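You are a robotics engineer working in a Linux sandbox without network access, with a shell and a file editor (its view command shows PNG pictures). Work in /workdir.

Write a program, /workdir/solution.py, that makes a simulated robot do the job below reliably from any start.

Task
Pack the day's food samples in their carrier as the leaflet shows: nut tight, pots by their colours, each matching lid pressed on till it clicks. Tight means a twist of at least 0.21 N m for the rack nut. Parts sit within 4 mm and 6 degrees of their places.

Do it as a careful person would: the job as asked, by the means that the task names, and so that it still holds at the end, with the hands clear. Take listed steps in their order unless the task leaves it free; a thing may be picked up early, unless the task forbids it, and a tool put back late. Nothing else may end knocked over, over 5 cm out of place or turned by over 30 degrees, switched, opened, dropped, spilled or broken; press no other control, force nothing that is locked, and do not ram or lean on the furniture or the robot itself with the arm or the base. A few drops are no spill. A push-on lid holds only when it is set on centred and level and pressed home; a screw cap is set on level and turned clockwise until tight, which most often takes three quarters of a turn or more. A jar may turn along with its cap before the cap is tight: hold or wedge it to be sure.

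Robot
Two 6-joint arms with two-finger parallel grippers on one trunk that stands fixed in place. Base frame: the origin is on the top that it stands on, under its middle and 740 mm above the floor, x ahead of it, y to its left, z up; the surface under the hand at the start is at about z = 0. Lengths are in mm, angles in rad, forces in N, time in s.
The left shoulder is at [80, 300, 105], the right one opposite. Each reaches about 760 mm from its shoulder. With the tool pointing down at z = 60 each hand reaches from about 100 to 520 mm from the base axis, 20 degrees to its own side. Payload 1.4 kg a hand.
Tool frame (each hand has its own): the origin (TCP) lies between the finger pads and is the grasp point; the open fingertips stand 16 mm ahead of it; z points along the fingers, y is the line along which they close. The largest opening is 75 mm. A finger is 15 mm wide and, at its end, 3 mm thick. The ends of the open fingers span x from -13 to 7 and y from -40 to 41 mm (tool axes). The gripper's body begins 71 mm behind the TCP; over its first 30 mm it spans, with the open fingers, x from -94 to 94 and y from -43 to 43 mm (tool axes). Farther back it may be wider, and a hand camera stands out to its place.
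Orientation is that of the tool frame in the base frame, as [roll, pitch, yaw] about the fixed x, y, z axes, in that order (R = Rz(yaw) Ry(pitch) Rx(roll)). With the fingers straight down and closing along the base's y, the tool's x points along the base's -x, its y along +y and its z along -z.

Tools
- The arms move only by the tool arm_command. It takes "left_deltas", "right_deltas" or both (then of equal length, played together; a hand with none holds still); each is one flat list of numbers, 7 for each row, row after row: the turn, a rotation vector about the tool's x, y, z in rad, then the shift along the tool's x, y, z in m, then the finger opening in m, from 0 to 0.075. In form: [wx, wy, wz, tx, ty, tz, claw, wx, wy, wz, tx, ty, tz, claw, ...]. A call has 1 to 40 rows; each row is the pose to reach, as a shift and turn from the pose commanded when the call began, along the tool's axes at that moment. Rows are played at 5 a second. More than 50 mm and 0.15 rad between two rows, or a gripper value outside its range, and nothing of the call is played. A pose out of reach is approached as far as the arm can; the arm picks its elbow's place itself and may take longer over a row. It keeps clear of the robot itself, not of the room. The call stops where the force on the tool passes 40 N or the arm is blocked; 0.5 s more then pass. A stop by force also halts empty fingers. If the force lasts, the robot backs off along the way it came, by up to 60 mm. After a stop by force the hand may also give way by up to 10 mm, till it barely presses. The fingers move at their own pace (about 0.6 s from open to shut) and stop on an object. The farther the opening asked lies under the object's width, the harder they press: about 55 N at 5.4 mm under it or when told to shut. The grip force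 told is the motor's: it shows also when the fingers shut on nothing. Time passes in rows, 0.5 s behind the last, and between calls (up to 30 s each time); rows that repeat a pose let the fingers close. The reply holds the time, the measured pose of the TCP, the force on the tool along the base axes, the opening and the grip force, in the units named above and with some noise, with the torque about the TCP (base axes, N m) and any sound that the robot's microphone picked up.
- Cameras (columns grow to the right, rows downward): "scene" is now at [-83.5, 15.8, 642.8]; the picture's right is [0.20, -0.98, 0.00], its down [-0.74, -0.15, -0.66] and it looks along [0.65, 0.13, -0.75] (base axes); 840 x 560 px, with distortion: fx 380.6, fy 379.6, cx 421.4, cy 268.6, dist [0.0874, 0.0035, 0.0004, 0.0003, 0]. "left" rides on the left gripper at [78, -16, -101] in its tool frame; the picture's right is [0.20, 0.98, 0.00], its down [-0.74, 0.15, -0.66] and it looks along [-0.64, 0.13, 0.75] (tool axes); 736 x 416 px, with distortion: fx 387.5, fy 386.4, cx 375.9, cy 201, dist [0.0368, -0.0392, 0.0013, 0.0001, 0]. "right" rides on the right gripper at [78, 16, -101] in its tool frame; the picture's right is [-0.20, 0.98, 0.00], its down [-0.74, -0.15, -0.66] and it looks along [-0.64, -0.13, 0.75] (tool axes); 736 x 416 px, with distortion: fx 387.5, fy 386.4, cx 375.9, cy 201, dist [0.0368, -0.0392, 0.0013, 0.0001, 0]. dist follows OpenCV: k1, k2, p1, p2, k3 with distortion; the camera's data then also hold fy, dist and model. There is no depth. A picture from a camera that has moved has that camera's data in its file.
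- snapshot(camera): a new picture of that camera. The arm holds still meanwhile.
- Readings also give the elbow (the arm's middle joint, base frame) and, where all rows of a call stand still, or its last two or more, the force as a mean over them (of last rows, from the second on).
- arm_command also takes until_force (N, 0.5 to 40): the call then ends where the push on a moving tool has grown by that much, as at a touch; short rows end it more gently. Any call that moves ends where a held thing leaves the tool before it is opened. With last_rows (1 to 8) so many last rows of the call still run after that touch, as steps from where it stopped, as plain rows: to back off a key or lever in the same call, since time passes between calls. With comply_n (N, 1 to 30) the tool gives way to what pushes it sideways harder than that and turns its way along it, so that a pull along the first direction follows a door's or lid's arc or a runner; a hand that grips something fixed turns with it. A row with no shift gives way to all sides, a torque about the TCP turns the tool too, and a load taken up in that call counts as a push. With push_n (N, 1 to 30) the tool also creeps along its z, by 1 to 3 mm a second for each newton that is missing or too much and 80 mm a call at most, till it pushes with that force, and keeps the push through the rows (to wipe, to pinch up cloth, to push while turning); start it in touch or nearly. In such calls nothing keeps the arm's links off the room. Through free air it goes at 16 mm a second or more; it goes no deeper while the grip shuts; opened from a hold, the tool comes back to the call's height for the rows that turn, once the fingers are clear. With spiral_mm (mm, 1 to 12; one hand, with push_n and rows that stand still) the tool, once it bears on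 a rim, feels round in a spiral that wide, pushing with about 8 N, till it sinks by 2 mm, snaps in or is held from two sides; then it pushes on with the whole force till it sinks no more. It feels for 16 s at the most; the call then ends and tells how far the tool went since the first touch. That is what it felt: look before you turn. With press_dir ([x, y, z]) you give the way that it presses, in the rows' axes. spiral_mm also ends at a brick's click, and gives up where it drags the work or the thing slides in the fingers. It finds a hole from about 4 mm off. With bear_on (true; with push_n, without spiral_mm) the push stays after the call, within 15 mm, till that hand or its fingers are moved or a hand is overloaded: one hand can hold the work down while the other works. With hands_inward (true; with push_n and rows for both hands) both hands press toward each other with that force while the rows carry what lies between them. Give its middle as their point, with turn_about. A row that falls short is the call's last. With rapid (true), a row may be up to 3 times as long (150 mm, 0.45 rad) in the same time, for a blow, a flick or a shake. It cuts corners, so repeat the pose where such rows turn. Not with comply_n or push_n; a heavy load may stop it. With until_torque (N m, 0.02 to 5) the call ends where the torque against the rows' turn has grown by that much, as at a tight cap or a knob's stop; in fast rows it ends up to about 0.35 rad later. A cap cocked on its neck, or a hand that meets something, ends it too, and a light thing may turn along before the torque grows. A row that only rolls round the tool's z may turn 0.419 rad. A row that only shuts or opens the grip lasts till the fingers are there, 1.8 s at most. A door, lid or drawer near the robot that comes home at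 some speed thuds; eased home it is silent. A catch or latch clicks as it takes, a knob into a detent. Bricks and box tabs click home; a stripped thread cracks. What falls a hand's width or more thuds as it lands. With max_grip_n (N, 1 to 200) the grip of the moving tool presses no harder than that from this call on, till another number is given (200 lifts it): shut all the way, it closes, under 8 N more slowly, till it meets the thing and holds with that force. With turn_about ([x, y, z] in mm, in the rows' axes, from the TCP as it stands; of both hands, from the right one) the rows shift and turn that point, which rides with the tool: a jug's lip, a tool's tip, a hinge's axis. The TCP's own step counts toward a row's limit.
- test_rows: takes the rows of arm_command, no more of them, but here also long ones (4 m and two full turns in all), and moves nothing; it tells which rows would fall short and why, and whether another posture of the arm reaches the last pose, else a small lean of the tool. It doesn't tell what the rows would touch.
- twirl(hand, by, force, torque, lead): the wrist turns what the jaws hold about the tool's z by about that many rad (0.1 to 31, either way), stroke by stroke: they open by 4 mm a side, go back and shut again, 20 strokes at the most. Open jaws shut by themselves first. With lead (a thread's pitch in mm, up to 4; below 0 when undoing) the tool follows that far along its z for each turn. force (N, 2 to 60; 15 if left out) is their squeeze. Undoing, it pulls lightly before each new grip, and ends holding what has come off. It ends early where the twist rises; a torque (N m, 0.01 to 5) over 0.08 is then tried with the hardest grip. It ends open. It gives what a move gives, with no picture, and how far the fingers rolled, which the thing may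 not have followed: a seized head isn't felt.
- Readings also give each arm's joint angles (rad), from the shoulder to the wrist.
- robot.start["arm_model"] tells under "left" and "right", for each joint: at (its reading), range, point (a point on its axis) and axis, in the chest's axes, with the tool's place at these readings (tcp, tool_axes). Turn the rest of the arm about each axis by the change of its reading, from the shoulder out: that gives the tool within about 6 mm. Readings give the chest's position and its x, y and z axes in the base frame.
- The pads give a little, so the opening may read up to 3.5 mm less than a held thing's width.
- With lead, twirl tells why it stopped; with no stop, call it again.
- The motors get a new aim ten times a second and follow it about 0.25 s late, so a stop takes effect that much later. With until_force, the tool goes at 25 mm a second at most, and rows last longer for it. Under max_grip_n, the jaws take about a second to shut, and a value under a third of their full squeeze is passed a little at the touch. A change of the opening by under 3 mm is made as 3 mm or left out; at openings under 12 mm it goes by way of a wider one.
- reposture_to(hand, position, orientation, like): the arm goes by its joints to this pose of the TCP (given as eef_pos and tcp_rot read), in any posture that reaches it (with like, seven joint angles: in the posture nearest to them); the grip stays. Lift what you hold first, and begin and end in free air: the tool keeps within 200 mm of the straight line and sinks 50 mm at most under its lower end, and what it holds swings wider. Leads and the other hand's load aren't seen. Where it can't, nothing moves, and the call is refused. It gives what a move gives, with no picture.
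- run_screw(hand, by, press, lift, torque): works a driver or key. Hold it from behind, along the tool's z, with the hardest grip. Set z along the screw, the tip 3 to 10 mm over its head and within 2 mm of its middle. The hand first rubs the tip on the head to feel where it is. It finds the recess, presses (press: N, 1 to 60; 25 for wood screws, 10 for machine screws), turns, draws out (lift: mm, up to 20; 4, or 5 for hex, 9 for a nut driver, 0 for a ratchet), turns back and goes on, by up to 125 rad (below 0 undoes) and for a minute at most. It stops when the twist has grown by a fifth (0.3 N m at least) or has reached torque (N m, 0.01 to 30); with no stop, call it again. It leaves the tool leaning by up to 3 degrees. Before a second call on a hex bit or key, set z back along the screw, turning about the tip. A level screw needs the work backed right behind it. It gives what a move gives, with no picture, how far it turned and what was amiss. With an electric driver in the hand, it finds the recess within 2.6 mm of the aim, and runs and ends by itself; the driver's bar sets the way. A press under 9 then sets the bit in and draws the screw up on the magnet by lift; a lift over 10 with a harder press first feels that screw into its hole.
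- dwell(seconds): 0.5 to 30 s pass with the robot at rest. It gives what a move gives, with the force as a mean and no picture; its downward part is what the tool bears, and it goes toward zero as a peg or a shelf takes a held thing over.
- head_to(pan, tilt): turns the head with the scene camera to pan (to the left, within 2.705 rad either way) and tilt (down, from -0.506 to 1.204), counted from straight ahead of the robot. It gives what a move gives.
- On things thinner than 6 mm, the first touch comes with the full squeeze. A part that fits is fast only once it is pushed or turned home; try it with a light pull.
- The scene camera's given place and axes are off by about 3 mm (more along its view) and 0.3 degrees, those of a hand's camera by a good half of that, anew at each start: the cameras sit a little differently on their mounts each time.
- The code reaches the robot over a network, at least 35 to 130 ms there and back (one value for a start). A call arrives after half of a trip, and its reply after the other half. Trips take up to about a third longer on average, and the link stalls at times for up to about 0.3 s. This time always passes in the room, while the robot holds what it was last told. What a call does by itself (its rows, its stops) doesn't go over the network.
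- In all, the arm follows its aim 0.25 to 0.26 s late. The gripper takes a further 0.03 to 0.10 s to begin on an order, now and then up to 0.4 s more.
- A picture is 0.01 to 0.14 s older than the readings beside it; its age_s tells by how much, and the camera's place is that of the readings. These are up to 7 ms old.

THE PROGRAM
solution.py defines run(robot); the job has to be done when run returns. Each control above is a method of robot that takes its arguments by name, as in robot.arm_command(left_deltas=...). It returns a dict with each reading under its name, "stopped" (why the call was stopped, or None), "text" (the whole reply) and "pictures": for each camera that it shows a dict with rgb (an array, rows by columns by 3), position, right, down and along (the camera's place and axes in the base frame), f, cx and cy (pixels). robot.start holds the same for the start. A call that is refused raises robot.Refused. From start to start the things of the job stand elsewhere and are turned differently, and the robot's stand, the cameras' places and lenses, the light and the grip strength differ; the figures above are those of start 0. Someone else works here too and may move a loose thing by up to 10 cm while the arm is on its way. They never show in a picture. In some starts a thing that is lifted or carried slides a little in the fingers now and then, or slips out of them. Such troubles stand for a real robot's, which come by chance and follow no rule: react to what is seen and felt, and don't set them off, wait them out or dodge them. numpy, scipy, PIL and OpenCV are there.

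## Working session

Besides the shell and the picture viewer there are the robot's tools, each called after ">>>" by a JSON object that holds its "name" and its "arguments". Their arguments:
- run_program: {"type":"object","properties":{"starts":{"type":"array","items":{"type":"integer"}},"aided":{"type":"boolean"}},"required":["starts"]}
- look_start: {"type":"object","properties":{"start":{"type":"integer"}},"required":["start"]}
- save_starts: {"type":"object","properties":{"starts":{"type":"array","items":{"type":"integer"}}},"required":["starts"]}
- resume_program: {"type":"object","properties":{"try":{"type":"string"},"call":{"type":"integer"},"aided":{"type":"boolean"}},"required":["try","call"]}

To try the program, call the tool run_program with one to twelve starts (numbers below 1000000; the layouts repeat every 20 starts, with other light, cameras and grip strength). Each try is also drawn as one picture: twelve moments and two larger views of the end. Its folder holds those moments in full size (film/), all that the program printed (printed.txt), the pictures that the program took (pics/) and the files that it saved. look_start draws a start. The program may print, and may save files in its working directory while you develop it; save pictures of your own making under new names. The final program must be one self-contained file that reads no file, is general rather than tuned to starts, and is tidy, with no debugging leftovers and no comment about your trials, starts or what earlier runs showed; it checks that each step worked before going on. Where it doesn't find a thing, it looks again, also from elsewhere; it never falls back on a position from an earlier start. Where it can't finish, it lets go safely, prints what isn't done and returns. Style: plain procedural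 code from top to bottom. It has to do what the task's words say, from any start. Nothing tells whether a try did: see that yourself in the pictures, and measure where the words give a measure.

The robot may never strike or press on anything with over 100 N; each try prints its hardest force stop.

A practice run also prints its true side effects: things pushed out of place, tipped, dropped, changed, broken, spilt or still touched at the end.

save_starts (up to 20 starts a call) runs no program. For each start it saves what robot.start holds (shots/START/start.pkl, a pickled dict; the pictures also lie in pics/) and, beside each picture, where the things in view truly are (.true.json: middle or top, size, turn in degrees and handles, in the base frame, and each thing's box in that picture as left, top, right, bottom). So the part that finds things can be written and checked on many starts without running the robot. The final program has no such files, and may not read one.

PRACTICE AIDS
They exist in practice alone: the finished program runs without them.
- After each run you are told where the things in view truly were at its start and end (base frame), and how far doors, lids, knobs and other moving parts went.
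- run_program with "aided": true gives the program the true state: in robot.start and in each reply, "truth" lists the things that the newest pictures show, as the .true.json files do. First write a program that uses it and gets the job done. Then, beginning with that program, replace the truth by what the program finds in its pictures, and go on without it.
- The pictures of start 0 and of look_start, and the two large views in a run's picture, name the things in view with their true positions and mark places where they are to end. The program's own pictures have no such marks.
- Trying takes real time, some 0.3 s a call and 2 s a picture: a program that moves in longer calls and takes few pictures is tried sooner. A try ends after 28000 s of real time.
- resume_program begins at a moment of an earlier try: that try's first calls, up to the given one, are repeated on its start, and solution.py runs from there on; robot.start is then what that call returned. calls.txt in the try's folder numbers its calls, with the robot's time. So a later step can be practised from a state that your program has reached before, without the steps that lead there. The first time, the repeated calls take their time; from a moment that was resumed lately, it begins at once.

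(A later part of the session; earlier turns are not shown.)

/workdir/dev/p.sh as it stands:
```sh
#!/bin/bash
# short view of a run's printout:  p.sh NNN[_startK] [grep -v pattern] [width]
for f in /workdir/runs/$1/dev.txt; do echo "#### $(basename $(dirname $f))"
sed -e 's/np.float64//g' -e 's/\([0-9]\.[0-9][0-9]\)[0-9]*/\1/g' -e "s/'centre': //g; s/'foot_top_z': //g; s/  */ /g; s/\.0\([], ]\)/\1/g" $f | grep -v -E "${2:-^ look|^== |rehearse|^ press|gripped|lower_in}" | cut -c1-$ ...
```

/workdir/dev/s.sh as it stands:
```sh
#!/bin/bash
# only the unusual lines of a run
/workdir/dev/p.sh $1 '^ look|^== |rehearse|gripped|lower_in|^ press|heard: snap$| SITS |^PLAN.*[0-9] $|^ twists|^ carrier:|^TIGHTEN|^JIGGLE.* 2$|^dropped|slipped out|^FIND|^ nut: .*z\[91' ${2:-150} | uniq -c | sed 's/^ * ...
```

>>> {"name": "run_program", "arguments": {"starts": [61,72,1011,1042,1172,1067,1152,1005,1043,1097,1047,1051], "aided": true}}

```text
start 61: the program ran to its end; ended at 1298 s after 463 calls; force stops 0; side effects: none; picture: runs/054_start61/film.png
truly, at the start (base frame, mm): sample carrier middle [279.0, 32.0, 53.0], turned -84.0 degrees; cold pack middle [171.0, 272.0, 15.0], turned -90.0 degrees; cold pack middle [243.0, 272.0, 15.0], turned -90.0 degrees; pot rack middle [353.0, 271.0, 33.0], turned -90.0 degrees; lentil sample pot middle [333.0, -289.0, 37.0], turned -88.0 degrees; omelette sample pot middle [200.0, -215.0, 37.0], turned -88.0 degrees; salad sample pot middle [330.0, -209.0, 37.0], turned -88.0 degrees; custard sample pot middle [203.0, -295.0, 37.0], turned -88.0 degrees; rack nut middle [212.0, -159.0, 11.0], turned 38.0 degrees; red pot lid middle [291.0, -143.0, 10.0], turned 170.0 degrees; blue pot lid middle [397.0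, -156.0, 10.0], turned -88.0 degrees; green pot lid middle [420.0, -254.0, 10.0], turned 82.0 degrees; yellow pot lid middle [267.0, -257.0, 10.0], turned -88.0 degrees; cold pack tray middle [283.0, 271.0, 6.0], turned -90.0 degrees; sample pot tray middle [305.0, -220.0, 5.0], turned -88.0 degrees; teal t-shirt middle [407.0, 509.0, 48.0], its own corners (two of the hem, then the upper outer ends) [[416.0, 415.0, 8.0], [389.0, 519.0, 6.0], [536.0, 428.0, 16.0], [348.0, 440.0, 5.0]], the middle of its top edge [440.0, 619.0, 9.0], 12% lying open
truly, at the end (base frame, mm): sample carrier middle [279.0, 32.0, 53.0], turned -84.0 degrees; cold pack middle [238.0, 28.0, 21.0], turned -84.0 degrees; cold pack middle [319.0, 35.0, 21.0], turned -84.0 degrees; pot rack middle [279.0, 31.0, 71.0], turned -84.0 degrees; lentil sample pot middle [313.0, 81.0, 65.0], turned -30.0 degrees; omelette sample pot middle [323.0, -10.0, 65.0], turned -166.0 degrees; salad sample pot middle [235.0, 72.0, 65.0], turned -19.0 degrees; custard sample pot middle [244.0, -18.0, 65.0], turned -5.0 degrees; rack nut middle [279.0, 32.0, 98.0], turned -21.0 degrees; red pot lid middle [313.0, 81.0, 97.0], turned -137.0 degrees; blue pot lid middle [323.0, -10.0, 97.0], turned -17.0 degrees; green pot lid middle [235.0, 72.0, 97.0], turned -177.0 degrees; yellow pot lid middle [244.0, -18.0, 97.0], turned -55.0 degrees; red napkin middle [273.0, -495.0, 25.0], its own corners [[220.0, -403.0, 6.0], [220.0, -548.0, 7.0], [300.0, -587.0, 49.0], [334.0, -407.0, 6.0]], 35% lying open; cane basket middle [245.0, -478.0, 20.0], turned -90.0 degrees; teal t-shirt middle [407.0, 509.0, 48.0], its own corners (two of the hem, then the upper outer ends) [[416.0, 415.0, 8.0], [389.0, 519.0, 6.0],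 [536.0, 428.0, 16.0], [348.0, 440.0, 5.0]], the middle of its top edge [440.0, 619.0, 9.0], 12% lying open

start 72: the program ran to its end; ended at 1352 s after 471 calls; force stops 0; side effects: none; picture: runs/054_start72/film.png
truly, at the start (base frame, mm): sample carrier middle [327.0, 125.0, 53.0], turned -90.0 degrees; cold pack middle [244.0, 369.0, 15.0], turned -91.0 degrees; cold pack middle [316.0, 368.0, 15.0], turned -91.0 degrees; pot rack middle [426.0, 366.0, 33.0], turned -91.0 degrees; lentil sample pot middle [390.0, -200.0, 37.0], turned -90.0 degrees; omelette sample pot middle [260.0, -120.0, 37.0], turned -90.0 degrees; salad sample pot middle [390.0, -120.0, 37.0], turned -90.0 degrees; custard sample pot middle [260.0, -200.0, 37.0], turned -90.0 degrees; rack nut middle [260.0, -55.0, 11.0], turned -90.0 degrees; red pot lid middle [325.0, -80.0, 10.0], turned -90.0 degrees; blue pot lid middle [406.0, -49.0, 10.0], turned 150.0 degrees; green pot lid middle [481.0, -151.0, 10.0], turned -61.0 degrees; yellow pot lid middle [325.0, -165.0, 10.0], turned -90.0 degrees; cold pack tray middle [356.0, 367.0, 6.0], turned -91.0 degrees; red napkin middle [323.0, -395.0, 25.0], its own corners [[270.0, -303.0, 6.0], [270.0, -448.0, 7.0], [350.0, -487.0, 49.0], [384.0, -307.0, 6.0]], 35% lying open; cane basket middle [295.0, -378.0, 20.0], turned -90.0 degrees
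truly, at the end (base frame, mm): sample carrier middle [327.0, 125.0, 53.0], turned -90.0 degrees; cold pack middle [287.0, 125.0, 21.0], turned -90.0 degrees; pot rack middle [327.0, 125.0, 71.0], turned -90.0 degrees; lentil sample pot middle [367.0, 170.0, 65.0], turned -46.0 degrees; omelette sample pot middle [367.0, 78.0, 65.0], turned -57.0 degrees; salad sample pot middle [288.0, 170.0, 65.0], turned -70.0 degrees; custard sample pot middle [287.0, 79.0, 65.0], turned -45.0 degrees; rack nut middle [327.0, 125.0, 98.0], turned -58.0 degrees; red pot lid middle [367.0, 170.0, 97.0], turned -92.0 degrees; blue pot lid middle [367.0, 78.0, 97.0], turned 125.0 degrees; green pot lid middle [288.0, 170.0, 97.0], turned -8.0 degrees; yellow pot lid middle [287.0, 79.0, 97.0], turned -49.0 degrees; red napkin middle [323.0, -395.0, 25.0], its own corners [[270.0, -303.0, 6.0], [270.0, -448.0, 7.0], [350.0, -487.0, 49.0], [384.0, -307.0, 6.0]], 35% lying open; cane basket middle [295.0, -378.0, 20.0], turned -90.0 degrees; cold pack tray middle [356.0, 367.0, 6.0], turned -91.0 degrees; teal t-shirt middle [457.0, 609.0, 48.0], its own corners (two of the hem, then the upper outer ends) [[466.0, 515.0, 8.0], [439.0, 619.0, 6.0], [586.0, 528.0, 16.0], [398.0, 540.0, 5.0]], the middle of its top edge [490.0, 719.0, 9.0], 12% lying open

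start 1011: the program ran to its end; ended at 1196 s after 423 calls; force stops 0; side effects: none; picture: runs/054_start1011/film.png
truly, at the start (base frame, mm): sample carrier middle [299.0, 122.0, 53.0], turned 89.0 degrees; cold pack middle [248.0, 368.0, 15.0], turned -88.0 degrees; cold pack middle [320.0, 370.0, 15.0], turned -88.0 degrees; pot rack middle [430.0, 374.0, 33.0], turned -88.0 degrees; lentil sample pot middle [375.0, -189.0, 37.0], turned -88.0 degrees; omelette sample pot middle [243.0, -114.0, 37.0], turned -88.0 degrees; salad sample pot middle [373.0, -109.0, 37.0], turned -88.0 degrees; custard sample pot middle [246.0, -194.0, 37.0], turned -88.0 degrees; rack nut middle [229.0, -59.0, 11.0], turned 3.0 degrees; red pot lid middle [306.0, -71.0, 10.0], turned -88.0 degrees; blue pot lid middle [441.0, -56.0, 10.0], turned -88.0 degrees; green pot lid middle [445.0, -186.0, 10.0], turned -88.0 degrees; yellow pot lid middle [309.0, -156.0, 10.0], turned -88.0 degrees; cold pack tray middle [360.0, 372.0, 6.0], turned -88.0 degrees; red napkin middle [323.0, -395.0, 25.0], its own corners [[270.0, -303.0, 6.0], [270.0, -448.0, 7.0], [350.0, -487.0, 49.0], [384.0, -307.0, 6.0]], 35% lying open; cane basket middle [295.0, -378.0, 20.0], turned -90.0 degrees
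truly, at the end (base frame, mm): sample carrier middle [299.0, 122.0, 53.0], turned 89.0 degrees; cold pack middle [258.0, 123.0, 21.0], turned -91.0 degrees; cold pack middle [339.0, 121.0, 21.0], turned 89.0 degrees; pot rack middle [299.0, 122.0, 71.0], turned -91.0 degrees; lentil sample pot middle [257.0, 77.0, 65.0], turned -47.0 degrees; omelette sample pot middle [259.0, 170.0, 65.0], turned -71.0 degrees; salad sample pot middle [338.0, 74.0, 65.0], turned 39.0 degrees; custard sample pot middle [340.0, 167.0, 65.0], turned -4.0 degrees; rack nut middle [299.0, 122.0, 98.0], turned -34.0 degrees; red pot lid middle [257.0, 77.0, 97.0], turned -30.0 degrees; blue pot lid middle [259.0, 170.0, 97.0], turned -63.0 degrees; green pot lid middle [338.0, 74.0, 97.0], turned -16.0 degrees; yellow pot lid middle [340.0, 167.0, 97.0], turned 33.0 degrees; red napkin middle [323.0, -395.0, 25.0], its own corners [[270.0, -303.0, 6.0], [270.0, -448.0, 7.0], [350.0, -487.0, 49.0], [384.0, -307.0, 6.0]], 35% lying open; cane basket middle [295.0, -378.0, 20.0], turned -90.0 degrees; cold pack tray middle [360.0, 372.0, 6.0], turned -88.0 degrees

start 1042: the program ran to its end; ended at 1479 s after 540 calls; force stops 0; side effects: none; picture: runs/054_start1042/film.png
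truly, at the start (base frame, mm): sample carrier middle [363.0, 102.0, 53.0], turned -3.0 degrees; cold pack middle [246.0, 349.0, 15.0], turned -83.0 degrees; cold pack middle [318.0, 357.0, 15.0], turned -83.0 degrees; pot rack middle [427.0, 370.0, 33.0], turned -83.0 degrees; lentil sample pot middle [375.0, -205.0, 37.0], turned -91.0 degrees; omelette sample pot middle [246.0, -122.0, 37.0], turned -91.0 degrees; salad sample pot middle [376.0, -125.0, 37.0], turned -91.0 degrees; custard sample pot middle [245.0, -201.0, 37.0], turned -91.0 degrees; rack nut middle [248.0, -57.0, 11.0], turned -91.0 degrees; red pot lid middle [312.0, -83.0, 10.0], turned -91.0 degrees; blue pot lid middle [470.0, -59.0, 10.0], turned -128.0 degrees; green pot lid middle [444.0, -206.0, 10.0], turned -91.0 degrees; yellow pot lid middle [310.0, -168.0, 10.0], turned -91.0 degrees; cold pack tray middle [358.0, 362.0, 6.0], turned -83.0 degrees; red napkin middle [323.0, -395.0, 25.0], its own corners [[270.0, -303.0, 6.0], [270.0, -448.0, 7.0], [350.0, -487.0, 49.0], [384.0, -307.0, 6.0]], 35% lying open; cane basket middle [295.0, -378.0, 20.0], turned -90.0 degrees
truly, at the end (base frame, mm): sample carrier middle [363.0, 102.0, 53.0], turned -3.0 degrees; pot rack middle [363.0, 101.0, 71.0], turned 177.0 degrees; lentil sample pot middle [319.0, 143.0, 65.0], turned -114.0 degrees; omelette sample pot middle [410.0, 139.0, 65.0], turned -26.0 degrees; salad sample pot middle [314.0, 65.0, 65.0], turned -64.0 degrees; custard sample pot middle [407.0, 60.0, 65.0], turned 109.0 degrees; rack nut middle [363.0, 102.0, 98.0], turned -57.0 degrees; red pot lid middle [319.0, 143.0, 97.0], turned -84.0 degrees; blue pot lid middle [410.0, 139.0, 97.0], turned -162.0 degrees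; green pot lid middle [314.0, 64.0, 97.0], turned 52.0 degrees; yellow pot lid middle [407.0, 60.0, 97.0], turned -60.0 degrees; red napkin middle [323.0, -395.0, 25.0], its own corners [[270.0, -303.0, 6.0], [270.0, -448.0, 7.0], [350.0, -487.0, 49.0], [384.0, -307.0, 6.0]], 35% lying open; cane basket middle [295.0, -378.0, 20.0], turned -90.0 degrees; cold pack tray middle [358.0, 362.0, 6.0], turned -83.0 degrees; teal t-shirt middle [457.0, 609.0, 48.0], its own corners (two of the hem, then the upper outer ends) [[466.0, 515.0, 8.0], [439.0, 619.0, 6.0], [586.0, 528.0, 16.0], [398.0, 540.0, 5.0]], the middle of its top edge [490.0, 719.0, 9.0], 12% lying open; laundry basket middle [480.0, 617.0, 43.0], turned -90.0 degrees

start 1172: the program ran to its end; ended at 1352 s after 473 calls; force stops 0; side effects: none; picture: runs/054_start1172/film.png
truly, at the start (base frame, mm): sample carrier middle [327.0, 125.0, 53.0], turned -90.0 degrees; cold pack middle [244.0, 369.0, 15.0], turned -91.0 degrees; cold pack middle [316.0, 368.0, 15.0], turned -91.0 degrees; pot rack middle [426.0, 366.0, 33.0], turned -91.0 degrees; lentil sample pot middle [390.0, -200.0, 37.0], turned -90.0 degrees; omelette sample pot middle [260.0, -120.0, 37.0], turned -90.0 degrees; salad sample pot middle [390.0, -120.0, 37.0], turned -90.0 degrees; custard sample pot middle [260.0, -200.0, 37.0], turned -90.0 degrees; rack nut middle [260.0, -55.0, 11.0], turned -90.0 degrees; red pot lid middle [325.0, -80.0, 10.0], turned -90.0 degrees; blue pot lid middle [406.0, -49.0, 10.0], turned 150.0 degrees; green pot lid middle [481.0, -151.0, 10.0], turned -61.0 degrees; yellow pot lid middle [325.0, -165.0, 10.0], turned -90.0 degrees; cold pack tray middle [356.0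, 367.0, 6.0], turned -91.0 degrees; red napkin middle [323.0, -395.0, 25.0], its own corners [[270.0, -303.0, 6.0], [270.0, -448.0, 7.0], [350.0, -487.0, 49.0], [384.0, -307.0, 6.0]], 35% lying open; cane basket middle [295.0, -378.0, 20.0], turned -90.0 degrees
truly, at the end (base frame, mm): sample carrier middle [327.0, 125.0, 53.0], turned -90.0 degrees; cold pack middle [287.0, 124.0, 21.0], turned -90.0 degrees; cold pack middle [367.0, 125.0, 21.0], turned 90.0 degrees; pot rack middle [327.0, 125.0, 71.0], turned -90.0 degrees; lentil sample pot middle [367.0, 172.0, 65.0], turned -6.0 degrees; omelette sample pot middle [365.0, 79.0, 65.0], turned -64.0 degrees; salad sample pot middle [287.0, 172.0, 65.0], turned -58.0 degrees; custard sample pot middle [287.0, 78.0, 65.0], turned -68.0 degrees; rack nut middle [327.0, 125.0, 98.0], turned 176.0 degrees; red pot lid middle [367.0, 172.0, 97.0], turned -62.0 degrees; blue pot lid middle [365.0, 79.0, 97.0], turned -136.0 degrees; green pot lid middle [287.0, 172.0, 97.0], turned -110.0 degrees; yellow pot lid middle [287.0, 78.0, 97.0], turned -59.0 degrees; red napkin middle [323.0, -395.0, 25.0], its own corners [[270.0, -303.0, 6.0], [270.0, -448.0, 7.0], [350.0, -487.0, 49.0], [384.0, -307.0, 6.0]], 35% lying open; cane basket middle [295.0, -378.0, 20.0], turned -90.0 degrees; cold pack tray middle [356.0, 367.0, 6.0], turned -91.0 degrees

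start 1067: the program ran to its end; ended at 1180 s after 431 calls; force stops 0; side effects: none; picture: runs/054_start1067/film.png
truly, at the start (base frame, mm): sample carrier middle [338.0, -22.0, 53.0], turned -10.0 degrees; cold pack middle [229.0, 218.0, 15.0], turned -89.0 degrees; cold pack middle [301.0, 219.0, 15.0], turned -89.0 degrees; pot rack middle [411.0, 220.0, 33.0], turned -89.0 degrees; lentil sample pot middle [374.0, -348.0, 37.0], turned -90.0 degrees; omelette sample pot middle [244.0, -269.0, 37.0], turned -90.0 degrees; salad sample pot middle [374.0, -268.0, 37.0], turned -90.0 degrees; custard sample pot middle [244.0, -349.0, 37.0], turned -90.0 degrees; rack nut middle [252.0, -186.0, 11.0], turned -117.0 degrees; red pot lid middle [309.0, -228.0, 10.0], turned -90.0 degrees; blue pot lid middle [413.0, -199.0, 10.0], turned 173.0 degrees; green pot lid middle [459.0, -339.0, 10.0], turned 127.0 degrees; yellow pot lid middle [309.0, -313.0, 10.0], turned -90.0 degrees; sample pot tray middle [349.0, -278.0, 5.0], turned -90.0 degrees; cold pack tray middle [341.0, 219.0, 6.0], turned -89.0 degrees; teal t-shirt middle [457.0, 459.0, 48.0], its own corners (two of the hem, then the upper outer ends) [[466.0, 365.0, 8.0], [439.0, 469.0, 6.0], [586.0, 378.0, 16.0], [398.0, 390.0, 5.0]], the middle of its top edge [490.0, 569.0, 9.0], 12% lying open
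truly, at the end (base frame, mm): sample carrier middle [337.0, -22.0, 53.0], turned -10.0 degrees; cold pack middle [331.0, -62.0, 21.0], turned 170.0 degrees; cold pack middle [344.0, 18.0, 21.0], turned -9.0 degrees; pot rack middle [338.0, -23.0, 70.0], turned 170.0 degrees; lentil sample pot middle [299.0, 24.0, 65.0], turned 15.0 degrees; omelette sample pot middle [389.0, 8.0, 65.0], turned -46.0 degrees; salad sample pot middle [286.0, -55.0, 65.0], turned -46.0 degrees; custard sample pot middle [375.0, -70.0, 65.0], turned -75.0 degrees; rack nut middle [337.0, -22.0, 98.0], turned -31.0 degrees; red pot lid middle [299.0, 24.0, 97.0], turned -42.0 degrees; blue pot lid middle [389.0, 8.0, 97.0], turned 121.0 degrees; green pot lid middle [286.0, -55.0, 97.0], turned -140.0 degrees; yellow pot lid middle [375.0, -70.0, 97.0], turned -9.0 degrees; cane basket middle [295.0, -528.0, 20.0], turned -90.0 degrees; red napkin middle [323.0, -545.0, 25.0], its own corners [[270.0, -453.0, 6.0], [270.0, -598.0, 7.0], [350.0, -637.0, 49.0], [384.0, -457.0, 6.0]], 35% lying open; teal t-shirt middle [457.0, 459.0, 48.0], its own corners (two of the hem, then the upper outer ends) [[466.0, 365.0, 8.0], [439.0, 469.0, 6.0], [586.0, 378.0, 16.0], [398.0, 390.0, 5.0]], the middle of its top edge [490.0, 569.0, 9.0], 12% lying open

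start 1152: the program ran to its end; ended at 1381 s after 494 calls; force stops 0; side effects: none; picture: runs/054_start1152/film.png
truly, at the start (base frame, mm): sample carrier middle [327.0, 125.0, 53.0], turned -90.0 degrees; cold pack middle [244.0, 369.0, 15.0], turned -91.0 degrees; cold pack middle [316.0, 368.0, 15.0], turned -91.0 degrees; pot rack middle [426.0, 366.0, 33.0], turned -91.0 degrees; lentil sample pot middle [390.0, -200.0, 37.0], turned -90.0 degrees; omelette sample pot middle [260.0, -120.0, 37.0], turned -90.0 degrees; salad sample pot middle [390.0, -120.0, 37.0], turned -90.0 degrees; custard sample pot middle [260.0, -200.0, 37.0], turned -90.0 degrees; rack nut middle [260.0, -55.0, 11.0], turned -90.0 degrees; red pot lid middle [325.0, -80.0, 10.0], turned -90.0 degrees; blue pot lid middle [406.0, -49.0, 10.0], turned 150.0 degrees; green pot lid middle [481.0, -151.0, 10.0], turned -61.0 degrees; yellow pot lid middle [325.0, -165.0, 10.0], turned -90.0 degrees; cold pack tray middle [356.0, 367.0, 6.0], turned -91.0 degrees; red napkin middle [323.0, -395.0, 25.0], its own corners [[270.0, -303.0, 6.0], [270.0, -448.0, 7.0], [350.0, -487.0, 49.0], [384.0, -307.0, 6.0]], 35% lying open; cane basket middle [295.0, -378.0, 20.0], turned -90.0 degrees
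truly, at the end (base frame, mm): sample carrier middle [327.0, 125.0, 53.0], turned -90.0 degrees; cold pack middle [367.0, 125.0, 21.0], turned -91.0 degrees; cold pack middle [287.0, 123.0, 21.0], turned 89.0 degrees; pot rack middle [327.0, 124.0, 71.0], turned -90.0 degrees; lentil sample pot middle [368.0, 171.0, 65.0], turned -50.0 degrees; omelette sample pot middle [367.0, 77.0, 65.0], turned -54.0 degrees; salad sample pot middle [288.0, 171.0, 65.0], turned -69.0 degrees; custard sample pot middle [287.0, 79.0, 65.0], turned -53.0 degrees; rack nut middle [327.0, 125.0, 98.0], turned 159.0 degrees; red pot lid middle [368.0, 171.0, 97.0], turned -111.0 degrees; blue pot lid middle [367.0, 77.0, 97.0], turned 146.0 degrees; green pot lid middle [288.0, 171.0, 97.0], turned -26.0 degrees; yellow pot lid middle [287.0, 79.0, 97.0], turned -73.0 degrees; red napkin middle [323.0, -395.0, 25.0], its own corners [[270.0, -303.0, 6.0], [270.0, -448.0, 7.0], [350.0, -487.0, 49.0], [384.0, -307.0, 6.0]], 35% lying open; cane basket middle [295.0, -378.0, 20.0], turned -90.0 degrees; cold pack tray middle [356.0, 367.0, 6.0], turned -91.0 degrees

start 1005: the program ran to its end; ended at 1158 s after 430 calls; force stops 0; side effects: none; picture: runs/054_start1005/film.png
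truly, at the start (base frame, mm): sample carrier middle [258.0, 10.0, 53.0], turned -96.0 degrees; cold pack middle [186.0, 266.0, 15.0], turned -94.0 degrees; cold pack middle [258.0, 261.0, 15.0], turned -94.0 degrees; pot rack middle [367.0, 254.0, 33.0], turned -94.0 degrees; lentil sample pot middle [340.0, -300.0, 37.0], turned -90.0 degrees; omelette sample pot middle [210.0, -220.0, 37.0], turned -90.0 degrees; salad sample pot middle [340.0, -220.0, 37.0], turned -90.0 degrees; custard sample pot middle [210.0, -300.0, 37.0], turned -90.0 degrees; rack nut middle [210.0, -155.0, 11.0], turned -90.0 degrees; red pot lid middle [275.0, -180.0, 10.0], turned -90.0 degrees; blue pot lid middle [410.0, -170.0, 10.0], turned -90.0 degrees; green pot lid middle [410.0, -300.0, 10.0], turned -90.0 degrees; yellow pot lid middle [275.0, -265.0, 10.0], turned -90.0 degrees; cold pack tray middle [298.0, 259.0, 6.0], turned -94.0 degrees; sample pot tray middle [315.0, -230.0, 5.0], turned -90.0 degrees; teal t-shirt middle [407.0, 509.0, 48.0], its own corners (two of the hem, then the upper outer ends) [[416.0, 415.0, 8.0], [389.0, 519.0, 6.0], [536.0, 428.0, 16.0], [348.0, 440.0, 5.0]], the middle of its top edge [440.0, 619.0, 9.0], 12% lying open
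truly, at the end (base frame, mm): sample carrier middle [258.0, 10.0, 53.0], turned -96.0 degrees; cold pack middle [218.0, 13.0, 21.0], turned -96.0 degrees; cold pack middle [298.0, 6.0, 21.0], turned -96.0 degrees; pot rack middle [258.0, 10.0, 71.0], turned -96.0 degrees; lentil sample pot middle [301.0, 51.0, 65.0], turned -44.0 degrees; omelette sample pot middle [293.0, -41.0, 65.0], turned -115.0 degrees; salad sample pot middle [222.0, 59.0, 65.0], turned -34.0 degrees; custard sample pot middle [215.0, -31.0, 65.0], turned -87.0 degrees; rack nut middle [258.0, 10.0, 98.0], turned -130.0 degrees; red pot lid middle [301.0, 51.0, 97.0], turned -76.0 degrees; blue pot lid middle [293.0, -41.0, 97.0], turned -44.0 degrees; green pot lid middle [222.0, 59.0, 97.0], turned -11.0 degrees; yellow pot lid middle [215.0, -31.0, 97.0], turned -62.0 degrees; red napkin middle [273.0, -495.0, 25.0], its own corners [[220.0, -403.0, 6.0], [220.0, -548.0, 7.0], [300.0, -587.0, 49.0], [334.0, -407.0, 6.0]], 35% lying open; cane basket middle [245.0, -478.0, 20.0], turned -90.0 degrees; teal t-shirt middle [407.0, 509.0, 48.0], its own corners (two of the hem, then the upper outer ends) [[416.0, 415.0, 8.0], [389.0, 519.0, 6.0], [536.0, 428.0, 16.0], [348.0, 440.0, 5.0]], the middle of its top edge [440.0, 619.0, 9.0], 12% lying open

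start 1043: the program ran to its end; ended at 1198 s after 451 calls; force stops 0; side effects: none; picture: runs/054_start1043/film.png
truly, at the start (base frame, mm): sample carrier middle [235.0, 13.0, 53.0], turned 0.0 degrees; cold pack middle [203.0, 260.0, 15.0], turned -94.0 degrees; cold pack middle [275.0, 255.0, 15.0], turned -94.0 degrees; pot rack middle [385.0, 247.0, 33.0], turned -94.0 degrees; lentil sample pot middle [331.0, -302.0, 37.0], turned -96.0 degrees; omelette sample pot middle [211.0, -208.0, 37.0], turned -96.0 degrees; salad sample pot middle [340.0, -223.0, 37.0], turned -96.0 degrees; custard sample pot middle [202.0, -288.0, 37.0], turned -96.0 degrees; rack nut middle [218.0, -144.0, 11.0], turned -96.0 degrees; red pot lid middle [280.0, -176.0, 10.0], turned -96.0 degrees; blue pot lid middle [415.0, -181.0, 10.0], turned -96.0 degrees; green pot lid middle [420.0, -251.0, 10.0], turned 79.0 degrees; yellow pot lid middle [270.0, -260.0, 10.0], turned -96.0 degrees; cold pack tray middle [315.0, 252.0, 6.0], turned -94.0 degrees; sample pot tray middle [314.0, -230.0, 5.0], turned -96.0 degrees; teal t-shirt middle [407.0, 509.0, 48.0], its own corners (two of the hem, then the upper outer ends) [[416.0, 415.0, 8.0], [389.0, 519.0, 6.0], [536.0, 428.0, 16.0], [348.0, 440.0, 5.0]], the middle of its top edge [440.0, 619.0, 9.0], 12% lying open
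truly, at the end (base frame, mm): sample carrier middle [235.0, 13.0, 53.0], turned 0.0 degrees; cold pack middle [235.0, 52.0, 21.0], turned 0.0 degrees; cold pack middle [233.0, -26.0, 21.0], turned 0.0 degrees; pot rack middle [235.0, 13.0, 71.0], turned -180.0 degrees; lentil sample pot middle [189.0, 53.0, 65.0], turned -6.0 degrees; omelette sample pot middle [281.0, 52.0, 65.0], turned -56.0 degrees; salad sample pot middle [189.0, -28.0, 65.0], turned -71.0 degrees; custard sample pot middle [280.0, -28.0, 65.0], turned -108.0 degrees; rack nut middle [235.0, 13.0, 98.0], turned -108.0 degrees; red pot lid middle [189.0, 53.0, 97.0], turned -62.0 degrees; blue pot lid middle [281.0, 52.0, 97.0], turned -26.0 degrees; green pot lid middle [189.0, -28.0, 97.0], turned 147.0 degrees; yellow pot lid middle [280.0, -28.0, 97.0], turned -77.0 degrees; red napkin middle [273.0, -495.0, 25.0], its own corners [[220.0, -403.0, 6.0], [220.0, -548.0, 7.0], [300.0, -587.0, 49.0], [334.0, -407.0, 6.0]], 35% lying open; cane basket middle [245.0, -478.0, 20.0], turned -90.0 degrees; teal t-shirt middle [407.0, 509.0, 48.0], its own corners (two of the hem, then the upper outer ends) [[416.0, 415.0, 8.0], [389.0, 519.0, 6.0], [536.0, 428.0, 16.0], [348.0, 440.0, 5.0]], the middle of its top edge [440.0, 619.0, 9.0], 12% lying open

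start 1097: the program ran to its end; ended at 1124 s after 414 calls; force stops 0; side effects: none; picture: runs/054_start1097/film.png
truly, at the start (base frame, mm): sample carrier middle [263.0, 18.0, 53.0], turned -91.0 degrees; cold pack middle [184.0, 268.0, 15.0], turned -94.0 degrees; cold pack middle [256.0, 263.0, 15.0], turned -94.0 degrees; pot rack middle [366.0, 255.0, 33.0], turned -94.0 degrees; lentil sample pot middle [334.0, -299.0, 37.0], turned -89.0 degrees; omelette sample pot middle [202.0, -222.0, 37.0], turned -89.0 degrees; salad sample pot middle [332.0, -219.0, 37.0], turned -89.0 degrees; custard sample pot middle [204.0, -302.0, 37.0], turned -89.0 degrees; rack nut middle [201.0, -157.0, 11.0], turned -89.0 degrees; red pot lid middle [266.0, -180.0, 10.0], turned -89.0 degrees; blue pot lid middle [401.0, -167.0, 10.0], turned -89.0 degrees; green pot lid middle [423.0, -243.0, 10.0], turned -73.0 degrees; yellow pot lid middle [268.0, -265.0, 10.0], turned -89.0 degrees; cold pack tray middle [296.0, 260.0, 6.0], turned -94.0 degrees; sample pot tray middle [307.0, -229.0, 5.0], turned -89.0 degrees; teal t-shirt middle [407.0, 509.0, 48.0], its own corners (two of the hem, then the upper outer ends) [[416.0, 415.0, 8.0], [389.0, 519.0, 6.0], [536.0, 428.0, 16.0], [348.0, 440.0, 5.0]], the middle of its top edge [440.0, 619.0, 9.0], 12% lying open
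truly, at the end (base frame, mm): sample carrier middle [263.0, 18.0, 53.0], turned -91.0 degrees; cold pack middle [224.0, 18.0, 21.0], turned -91.0 degrees; cold pack middle [303.0, 18.0, 21.0], turned -91.0 degrees; pot rack middle [263.0, 18.0, 71.0], turned -91.0 degrees; lentil sample pot middle [304.0, 62.0, 65.0], turned -30.0 degrees; omelette sample pot middle [303.0, -29.0, 65.0], turned -154.0 degrees; salad sample pot middle [223.0, 64.0, 65.0], turned -33.0 degrees; custard sample pot middle [223.0, -27.0, 65.0], turned -20.0 degrees; rack nut middle [263.0, 18.0, 98.0], turned -134.0 degrees; red pot lid middle [304.0, 62.0, 97.0], turned -43.0 degrees; blue pot lid middle [303.0, -29.0, 97.0], turned -106.0 degrees; green pot lid middle [223.0, 64.0, 97.0], turned 32.0 degrees; yellow pot lid middle [223.0, -27.0, 97.0], turned -36.0 degrees; red napkin middle [273.0, -495.0, 25.0], its own corners [[220.0, -403.0, 6.0], [220.0, -548.0, 7.0], [300.0, -587.0, 49.0], [334.0, -407.0, 6.0]], 35% lying open; cane basket middle [245.0, -478.0, 20.0], turned -90.0 degrees; teal t-shirt middle [407.0, 509.0, 48.0], its own corners (two of the hem, then the upper outer ends) [[416.0, 415.0, 8.0], [389.0, 519.0, 6.0], [536.0, 428.0, 16.0], [348.0, 440.0, 5.0]], the middle of its top edge [440.0, 619.0, 9.0], 12% lying open

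start 1047: the program ran to its end; ended at 1422 s after 472 calls; force stops 0; side effects: none; picture: runs/054_start1047/film.png
truly, at the start (base frame, mm): sample carrier middle [338.0, -22.0, 53.0], turned -10.0 degrees; cold pack middle [229.0, 218.0, 15.0], turned -89.0 degrees; cold pack middle [301.0, 219.0, 15.0], turned -89.0 degrees; pot rack middle [411.0, 220.0, 33.0], turned -89.0 degrees; lentil sample pot middle [374.0, -348.0, 37.0], turned -90.0 degrees; omelette sample pot middle [244.0, -269.0, 37.0], turned -90.0 degrees; salad sample pot middle [374.0, -268.0, 37.0], turned -90.0 degrees; custard sample pot middle [244.0, -349.0, 37.0], turned -90.0 degrees; rack nut middle [252.0, -186.0, 11.0], turned -117.0 degrees; red pot lid middle [309.0, -228.0, 10.0], turned -90.0 degrees; blue pot lid middle [413.0, -199.0, 10.0], turned 173.0 degrees; green pot lid middle [459.0, -339.0, 10.0], turned 127.0 degrees; yellow pot lid middle [309.0, -313.0, 10.0], turned -90.0 degrees; sample pot tray middle [349.0, -278.0, 5.0], turned -90.0 degrees; cold pack tray middle [341.0, 219.0, 6.0], turned -89.0 degrees; teal t-shirt middle [457.0, 459.0, 48.0], its own corners (two of the hem, then the upper outer ends) [[466.0, 365.0, 8.0], [439.0, 469.0, 6.0], [586.0, 378.0, 16.0], [398.0, 390.0, 5.0]], the middle of its top edge [490.0, 569.0, 9.0], 12% lying open
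truly, at the end (base frame, mm): sample carrier middle [338.0, -22.0, 53.0], turned -10.0 degrees; cold pack middle [343.0, 18.0, 21.0], turned 170.0 degrees; cold pack middle [330.0, -62.0, 21.0], turned -10.0 degrees; pot rack middle [337.0, -22.0, 71.0], turned 170.0 degrees; lentil sample pot middle [299.0, 24.0, 65.0], turned 3.0 degrees; omelette sample pot middle [389.0, 10.0, 65.0], turned -54.0 degrees; salad sample pot middle [286.0, -53.0, 65.0], turned -50.0 degrees; custard sample pot middle [375.0, -70.0, 65.0], turned -69.0 degrees; rack nut middle [338.0, -22.0, 98.0], turned -16.0 degrees; red pot lid middle [299.0, 24.0, 97.0], turned -42.0 degrees; blue pot lid middle [389.0, 10.0, 97.0], turned 158.0 degrees; green pot lid middle [286.0, -53.0, 97.0], turned 146.0 degrees; yellow pot lid middle [375.0, -70.0, 97.0], turned -48.0 degrees; cane basket middle [295.0, -528.0, 20.0], turned -90.0 degrees; red napkin middle [323.0, -545.0, 25.0], its own corners [[270.0, -453.0, 6.0], [270.0, -598.0, 7.0], [350.0, -637.0, 49.0], [384.0, -457.0, 6.0]], 35% lying open; teal t-shirt middle [457.0, 459.0, 48.0], its own corners (two of the hem, then the upper outer ends) [[466.0, 365.0, 8.0], [439.0, 469.0, 6.0], [586.0, 378.0, 16.0], [398.0, 390.0, 5.0]], the middle of its top edge [490.0, 569.0, 9.0], 12% lying open

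start 1051: the program ran to its end; ended at 1228 s after 442 calls; force stops 0; side effects: none; picture: runs/054_start1051/film.png
truly, at the start (base frame, mm): sample carrier middle [299.0, 122.0, 53.0], turned 89.0 degrees; cold pack middle [248.0, 368.0, 15.0], turned -88.0 degrees; cold pack middle [320.0, 370.0, 15.0], turned -88.0 degrees; pot rack middle [430.0, 374.0, 33.0], turned -88.0 degrees; lentil sample pot middle [375.0, -189.0, 37.0], turned -88.0 degrees; omelette sample pot middle [243.0, -114.0, 37.0], turned -88.0 degrees; salad sample pot middle [373.0, -109.0, 37.0], turned -88.0 degrees; custard sample pot middle [246.0, -194.0, 37.0], turned -88.0 degrees; rack nut middle [229.0, -59.0, 11.0], turned 3.0 degrees; red pot lid middle [306.0, -71.0, 10.0], turned -88.0 degrees; blue pot lid middle [441.0, -56.0, 10.0], turned -88.0 degrees; green pot lid middle [445.0, -186.0, 10.0], turned -88.0 degrees; yellow pot lid middle [309.0, -156.0, 10.0], turned -88.0 degrees; cold pack tray middle [360.0, 372.0, 6.0], turned -88.0 degrees; red napkin middle [323.0, -395.0, 25.0], its own corners [[270.0, -303.0, 6.0], [270.0, -448.0, 7.0], [350.0, -487.0, 49.0], [384.0, -307.0, 6.0]], 35% lying open; cane basket middle [295.0, -378.0, 20.0], turned -90.0 degrees
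truly, at the end (base frame, mm): sample carrier middle [299.0, 122.0, 53.0], turned 89.0 degrees; cold pack middle [258.0, 123.0, 21.0], turned -91.0 degrees; pot rack middle [299.0, 122.0, 71.0], turned -91.0 degrees; lentil sample pot middle [257.0, 76.0, 65.0], turned -47.0 degrees; omelette sample pot middle [260.0, 168.0, 65.0], turned -106.0 degrees; salad sample pot middle [338.0, 76.0, 65.0], turned -17.0 degrees; custard sample pot middle [339.0, 166.0, 65.0], turned -21.0 degrees; rack nut middle [299.0, 122.0, 98.0], turned -23.0 degrees; red pot lid middle [257.0, 76.0, 97.0], turned -115.0 degrees; blue pot lid middle [260.0, 168.0, 97.0], turned -86.0 degrees; green pot lid middle [338.0, 76.0, 97.0], turned 19.0 degrees; yellow pot lid middle [339.0, 166.0, 97.0], turned -8.0 degrees; red napkin middle [323.0, -395.0, 25.0], its own corners [[270.0, -303.0, 6.0], [270.0, -448.0, 7.0], [350.0, -487.0, 49.0], [384.0, -307.0, 6.0]], 35% lying open; cane basket middle [295.0, -378.0, 20.0], turned -90.0 degrees; cold pack tray middle [360.0, 372.0, 6.0], turned -88.0 degrees; teal t-shirt middle [457.0, 609.0, 48.0], its own corners (two of the hem, then the upper outer ends) [[466.0, 515.0, 8.0], [439.0, 619.0, 6.0], [586.0, 528.0, 16.0], [398.0, 540.0, 5.0]], the middle of its top edge [490.0, 719.0, 9.0], 12% lying open
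```

```bash
cd /workdir; dev/s.sh '054*' 170 14 | grep -v '^SURVEY.*True \['; grep -c '!!' runs/054*/dev.txt | tr '\n' ' '
```

```text
#### 054_start1005
SURVEY pot tray False [0. 0. 0.] None
The carrier is packed.
END calls 430 t 1157.5 cpu 161
#### 054_start1011
The carrier is packed.
END calls 423 t 1196.3 cpu 173
#### 054_start1042
JIGGLE cold pack 2 4
the hand keeps missing its aim
 placed [ 77.5 -346.3 -28.3] tilt 0.1 NOT SEATED red pot: true [376, -205] z[4, 70] yaw -93 tilt 0
PLAN blue lid right open 64 lean 0 shift -0 z24 pick r472 h 73 put r329 h 5 cost 9.6 tip 0 top 58 RELAY
 placed [-0.4 0.8 1.5] tilt 1.3 NOT SEATED blue lid: true [313, -83] z[4, 16] yaw 177 tilt 0
The carrier is packed.
END calls 540 t 1478.6 cpu 251
#### 054_start1043
JIGGLE cold pack 2 4
JIGGLE rack 4
The carrier is packed.
END calls 451 t 1198.1 cpu 173
#### 054_start1047
 [52 arm_command t=185] stopped in row 11 (right hand): the held thing left the tool; the commanded pose is now the measured one | stopped in row 11 (right hand): the hel
stopped in row 11 (right hand): the held thing left the tool; the commanded pose is now the measured one
 cold pack 1: true [236, 168] z[4, 33] yaw -96 tilt 3 est [242.1 167. 7.5] yaw 82.9
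 [70 arm_command t=258] stopped in row 6 (left hand): the held thing left the tool; the commanded pose is now the measured one | stopped in row 6 (left hand): the held th
stopped in row 6 (left hand): the held thing left the tool; the commanded pose is now the measured one
 cold pack 1: true [238, 163] z[4, 33] yaw -97 tilt 3 est [243.2 161.1 7.8] yaw 82.7
JIGGLE cold pack 2 4
STUCK cold pack 2
 cold pack 2: true [332, -66] z[21, 45] yaw -10 tilt 2 est [336.6 -69. 19.3] yaw 169.8
The carrier is packed.
END calls 472 t 1422.2 cpu 315
#### 054_start1051
NOTICED ['red lid']
the red lid has moved
The carrier is packed.
END calls 442 t 1227.5 cpu 182
#### 054_start1067
The carrier is packed.
END calls 431 t 1179.7 cpu 193
#### 054_start1097
JIGGLE rack 4
The carrier is packed.
END calls 414 t 1123.9 cpu 169
#### 054_start1152
SURVEY pot tray False [0. 0. 0.] None
JIGGLE rack 4
PLAN green lid right open 64 lean 30 shift -5 z18 pick r448 h -11 put r346 h -4 cost 6.1 tip 0 top 36 RELAY
 placed [ 0.1 -0.5 0.4] tilt 0.2 NOT SEATED green lid: true [325, -80] z[4, 16] yaw -34 tilt 0
The carrier is packed.
END calls 494 t 1381.3 cpu 205
#### 054_start1172
 nut: true [260, -55] z[4, 18] yaw -90 tilt 0 est [266.6 -52.9 3.4] yaw 169.2
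NOTICED ['yellow pot']
 yellow pot: true [260, -200] z[4, 70] yaw -90 tilt 0 est [ 265.7 -198.7 4.5] yaw -135.8
PLAN green lid right open 64 lean 25 shift -5 z19 pick r448 h -10 put r344 h 0 cost 6.4 tip 0 top 48 RELAY
 placed [ 0. -0.4 -0. ] tilt 0.4 NOT SEATED green lid: true [324, -80] z[4, 16] yaw -31 tilt 0
The carrier is packed.
END calls 473 t 1351.9 cpu 224
#### 054_start61
NOTICED ['yellow pot']
      3 NOTICED ['yellow pot']
JIGGLE rack 4
NOTICED ['yellow pot']
the yellow pot has moved
NOTICED ['yellow pot']
 yellow pot: true [203, -295] z[4, 70] yaw -88 tilt 0 est [ 199.5 -295.7 4.6] yaw -78.0
NOTICED ['red lid']
the red lid has moved
The carrier is packed.
END calls 463 t 1297.5 cpu 211
#### 054_start72
PLAN green lid right open 64 lean 20 shift -4 z19 pick r436 h -16 put r334 h -8 cost 5.4 tip 0 top 48 RELAY
 placed [0.3 1.6 0.2] tilt 0.5 NOT SEATED green lid: true [325, -82] z[4, 16] yaw -33 tilt 0
The carrier is packed.
END calls 471 t 1352.1 cpu 206
runs/054_start1005/dev.txt:1 runs/054_start1011/dev.txt:3 runs/054_start1042/dev.txt:11 runs/054_start1043/dev.txt:2 runs/054_start1047/dev.txt:0 runs/054_start1051/dev.txt:4 runs/054_start1067/dev.txt:1 runs/054_start1097/dev.txt:3 runs/054_start1152/dev.txt:0 runs/054_start1172/dev.txt:10 runs/054_start61/dev.txt:25 runs/054_start72/dev.txt:2 
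```

```bash
cd /workdir; grep -n -E 'NOTICED|search|FIND|PLAN|moved|!!ypot' runs/054_start61/dev.txt | sed -E 's/(look [0-9]+ [a-z]+:).*(!!ypot [^|]*).*/\1 \2/' | cut -c1-150 | sed -n 12,70p; echo; grep -n -B22 -A3 'keeps missing' runs/054_start1042/dev.txt | cut -c1-200
```

```text
13:  look search scene yellow lid False ['0.51/1.0', '0.48/0.5', '0.44/0.4']
14:  look search scene nut True ['0.97/1.0', '0.33/1.0']
16:  look search scene yellow lid False ['0.49/1.0', '0.48/0.5', '0.44/0.4']
17:  look search scene pot tray True ['0.95/0.9', '0.64/0.8', '0.54/0.8']
29:  look search scene green pot False ['0.22/0.3']
32:  look 32 right: !!ypot 0.25/1.0 0.0,0.0 
33:  look search right yellow pot False ['0.38/1.0', '0.18/0.4', '0.09/1.0']
34:  look search right yellow lid True ['0.90/1.0', '0.90/1.0', '0.56/0.4']
37:  look search right yellow pot True ['0.86/1.0', '0.34/1.0', '0.26/1.0']
38:  look 38 scene: !!ypot 0.28/0.6 0.0,0.0 
39:  look search scene yellow pot True ['0.63/0.8', '0.33/0.3', '0.30/0.8']
40:NOTICED ['yellow pot']
49:PLAN cold pack 1 left open 68 lean  0 shift 24 z25 pick r187 h -75 put r387 h -36 cost 2.5 tip 6 top 152 
70:PLAN cold pack 2 left open 68 lean  5 shift 35 z25 pick r124 h -61 put r356 h -24 cost 4.3 tip 0 top 147 
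78:  look 80 left: !!ypot 0.33/0.6 0.0,0.0 
79:  look search left yellow pot False ['0.38/0.5', '0.34/0.8', '0.28/1.0']
80:  look 82 left: !!ypot 0.40/0.6 0.0,0.0 
81:  look search left yellow pot True ['0.56/0.8', '0.55/0.8', '0.48/0.9']
82:NOTICED ['yellow pot']
84:  look 84 left: !!ypot 0.47/0.9 0.0,0.0
85:  look search left yellow pot True ['0.58/0.8', '0.48/0.8', '0.46/0.9']
86:NOTICED ['yellow pot']
92:  look 94 scene: !!ypot 0.14/1.0 0.0,0.0 
93:  look search scene yellow pot True ['0.61/0.8', '0.59/0.8', '0.31/0.8']
94:NOTICED ['yellow pot']
96:PLAN rack left open 46 lean  4 shift -0 z26 pick r292 h -40 put r344 h  12 cost 1.9 tip 2 top 170 
105:  look 104 left: !!ypot 0.14/0.7 0.0,0.0 
106:  look search left yellow pot False ['0.39/0.5', '0.26/0.4', '0.22/0.7']
107:  look 106 left: !!ypot 0.26/0.4 0.0,0.0 
108:  look search left yellow pot False ['0.36/0.7', '0.33/0.5', '0.30/0.7']
110:  look 108 left: !!ypot 0.18/0.4 0.0,0.0 
111:  look search left yellow pot False ['0.46/0.4', '0.37/0.7', '0.28/0.5']
120:  look 119 left: !!ypot 0.25/0.5 0.0,0.0 
124:PLAN nut right open 42 lean 10 shift -2 z19 pick r203 h   6 put r394 h  -3 cost 0.9 tip 0 top 144 
126:NOTICED ['yellow pot']
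127:the yellow pot has moved
128:  look 127 scene: !!ypot 0.31/0.2 0.0,0.0 
129:  look search scene yellow pot True ['0.53/0.6', '0.45/0.7', '0.28/0.6']
130:NOTICED ['yellow pot']
132:PLAN nut right open 42 lean 10 shift -2 z19 pick r204 h  47 put r394 h  -1 cost 1.1 tip 0 top 144 
133:  look 129 right: !!ypot 0.07/0.4 0.0,0.0 
134:  look search right yellow pot False ['0.11/0.5', '0.10/0.5', '0.07/0.8']
135:  look 131 right: !!ypot 0.09/0.6 0.0,0.0 
136:  look search right yellow pot False ['0.34/0.4', '0.21/0.4', '0.09/0.7']
170:  look 254 right: !!ypot 0.05/0.9 0.0,0.0 
171:  look 257 right: !!ypot 0.18/0.7 0.0,0.0 
172:FIND yellow pot
175:  look search scene yellow pot False ['0.49/0.9', '0.49/0.8', '0.47/0.2']
177:  look search right yellow pot True ['0.87/0.9', '0.87/0.9', '0.82/0.9']
181:PLAN red pot right open 62 lean 15 shift -1 z53 pick r269 h   1 put r457 h   3 cost 1.1 tip 8 top 197 
199:PLAN green pot right open 62 lean 10 shift -0 z53 pick r281 h   3 put r411 h  26 cost 0.7 tip 0 top 145 
219:PLAN blue pot right open 62 lean  0 shift -0 z52 pick r161 h  -2 put r390 h -96 cost 0.5 tip 2 top 153 
237:PLAN yellow pot right open 62 lean  5 shift -0 z52 pick r140 h -32 put r335 h  -5 cost 0.6 tip 1 top 145 
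255:PLAN red lid right open 64 lean 15 shift -3 z19 pick r275 h  61 put r454 h -18 cost 2.7 tip 0 top 141 
257:  look search right red lid False ['0.96/0.4', '0.96/0.4', '0.96/0.4']
258:  look 352 scene: !!ypot 0.22/1.0 0.0,0.0 
259:  look search scene red lid True ['1.00/1.0', '0.98/1.0', '0.97/1.0']
260:NOTICED ['red lid']
261:the red lid has moved

180-== checkpoint 267 plan t=747 cpu 112
181-PLAN red pot right open 62 lean 25 shift -1 z53 pick r325 h   5 put r514 h  35 cost 3.1 tip 2 top 160 
182-  look 271 right: rpot 0.94/0.6 1.8,0.2 | gpot 0.86/0.8 0.5,0.1 | blid 0.95/0.6 0.3,0.1 | glid 0.83/0.5 0.1,0.1 | ptray 0.89/0.3 0.4,0.2
183-  look 273 right: rpot 0.94/0.9 0.7,0.0 | gpot 0.86/0.9 0.1,0.0 | blid 1.00/0.3 0.3,0.1 | glid 0.73/0.3 0.1,0.1 | ptray 0.93/0.3 0.2,0.1
184-    rehearse at 38: track [-0.9  0.9  1.7] miss [-0.3  1.3  1.7] rot [-0.1 -0.1  0.4] trim [-2. -1.  0. -6. -1.  3.]
185-  look 275 right: rpot 0.87/1.0 0.8,0.1 | gpot 0.84/0.9 0.1,0.1
186-    rehearse at 0: track [-0.3 -1.1 -0.4] miss [ 0.  -1.7 -0.7] rot [-0.  -0.1  0. ] trim [ 2. -1. -2. -5.  1.  8.]
187-  gripped 44.1
188-== checkpoint 276 gripped t=784 cpu 116
189-  look 279 right: rack 0.92/0.1 1.9,0.3 | rpot 0.88/0.8 2.0,1.0 | bpot 0.84/0.7 0.4,0.2 | nut 0.93/0.7 0.2,0.1
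190-  look 281 right: rack 0.95/0.1 1.6,0.2 | rpot 0.89/0.8 0.1,0.0 | bpot 0.67/0.7 0.2,0.2 | nut 0.97/0.5 0.2,0.0
191-    rehearse at 35: track [3.4 2.3 3. ] miss [2.  2.1 3. ] rot [ 0.3 -0.5 -0. ] trim [ -1. -21.  18. -25.  -4.   4.]
192-  look 283 right: rack 0.85/0.1 0.9,0.1 | rpot 0.85/0.8 0.1,0.0 | bpot 0.80/0.7 0.1,0.0 | nut 0.91/0.6 0.1,0.1
193-    rehearse at 28: track [ 1.3 -0.6  8.2] miss [ 1.5 -0.6  9. ] rot [ 1.4 -0.7 -0. ] trim [  1.  -1.   2. -10.  -2.   4.]
194-  look 285 right: rack 0.90/0.1 0.4,0.1 | rpot 0.85/0.8 0.1,0.0 | bpot 0.85/0.7 0.2,0.0 | nut 0.85/0.7 0.1,0.0
195-    rehearse at 28: track [ 1.4 -0.2 -1.1] miss [ 1.3 -0.5 -1.3] rot [ 0.1 -0.1  0.1] trim [ 1. -3.  2. -6. -2.  7.]
196-  look 287 right: rack 1.00/0.1 0.3,0.1 | rpot 0.88/0.8 0.1,0.0 | bpot 0.82/0.7 0.2,0.0 | nut 0.80/0.8 0.0,0.0
197-    rehearse at 28: track [-3.4  1.3 -4.6] miss [-3.5  1.5 -4.9] rot [-0.9  0.8 -0. ] trim [  0.  -2. -10.  -6.  -0.   5.]
198-  look 289 right: rack 0.90/0.1 0.2,0.0 | rpot 0.83/0.8 0.0,0.0 | bpot 0.83/0.7 0.1,0.0 | nut 0.78/0.8 0.0,0.0
199-    rehearse at 28: track [ 0.7 -0.2 -2.9] miss [ 0.7 -0.2 -2.8] rot [-0.2  0.1  0. ] trim [ 0. -7. -5. -8. -0.  6.]
200-  look 291 right: rack 0.89/0.2 0.8,0.1 | rpot 0.84/0.7 0.0,0.1 | bpot 0.92/0.6 0.2,0.0 | nut 0.83/0.8 0.1,0.0
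201-    rehearse at 28: track [-0.8  0.1 -9.9] miss [ -0.9  -0.4 -10.7] rot [-1.3  0.6 -0. ] trim [ -0. -15.  -9.  -7.  -1.   6.]
202:the hand keeps missing its aim
203-  look 295 right: rpot 0.89/0.8 0.1,0.0 | gpot 0.87/0.9 0.7,0.1 | blid 0.97/0.5 0.3,0.0 | glid 0.65/0.3 0.1,0.0 | ptray 0.90/0.2 0.2,0.1
204-  look 297 right: rpot 0.89/0.8 0.0,0.0 | gpot 0.82/0.9 0.8,0.1 | blid 1.00/0.4 0.1,0.0
205-    rehearse at 35: track [-3.7 -0.7  0.8] miss [-4.  -0.4  0.4] rot [-0.3  0.6  0.2] trim [  1.  -3.  -2. -16.   0.   5.]
```

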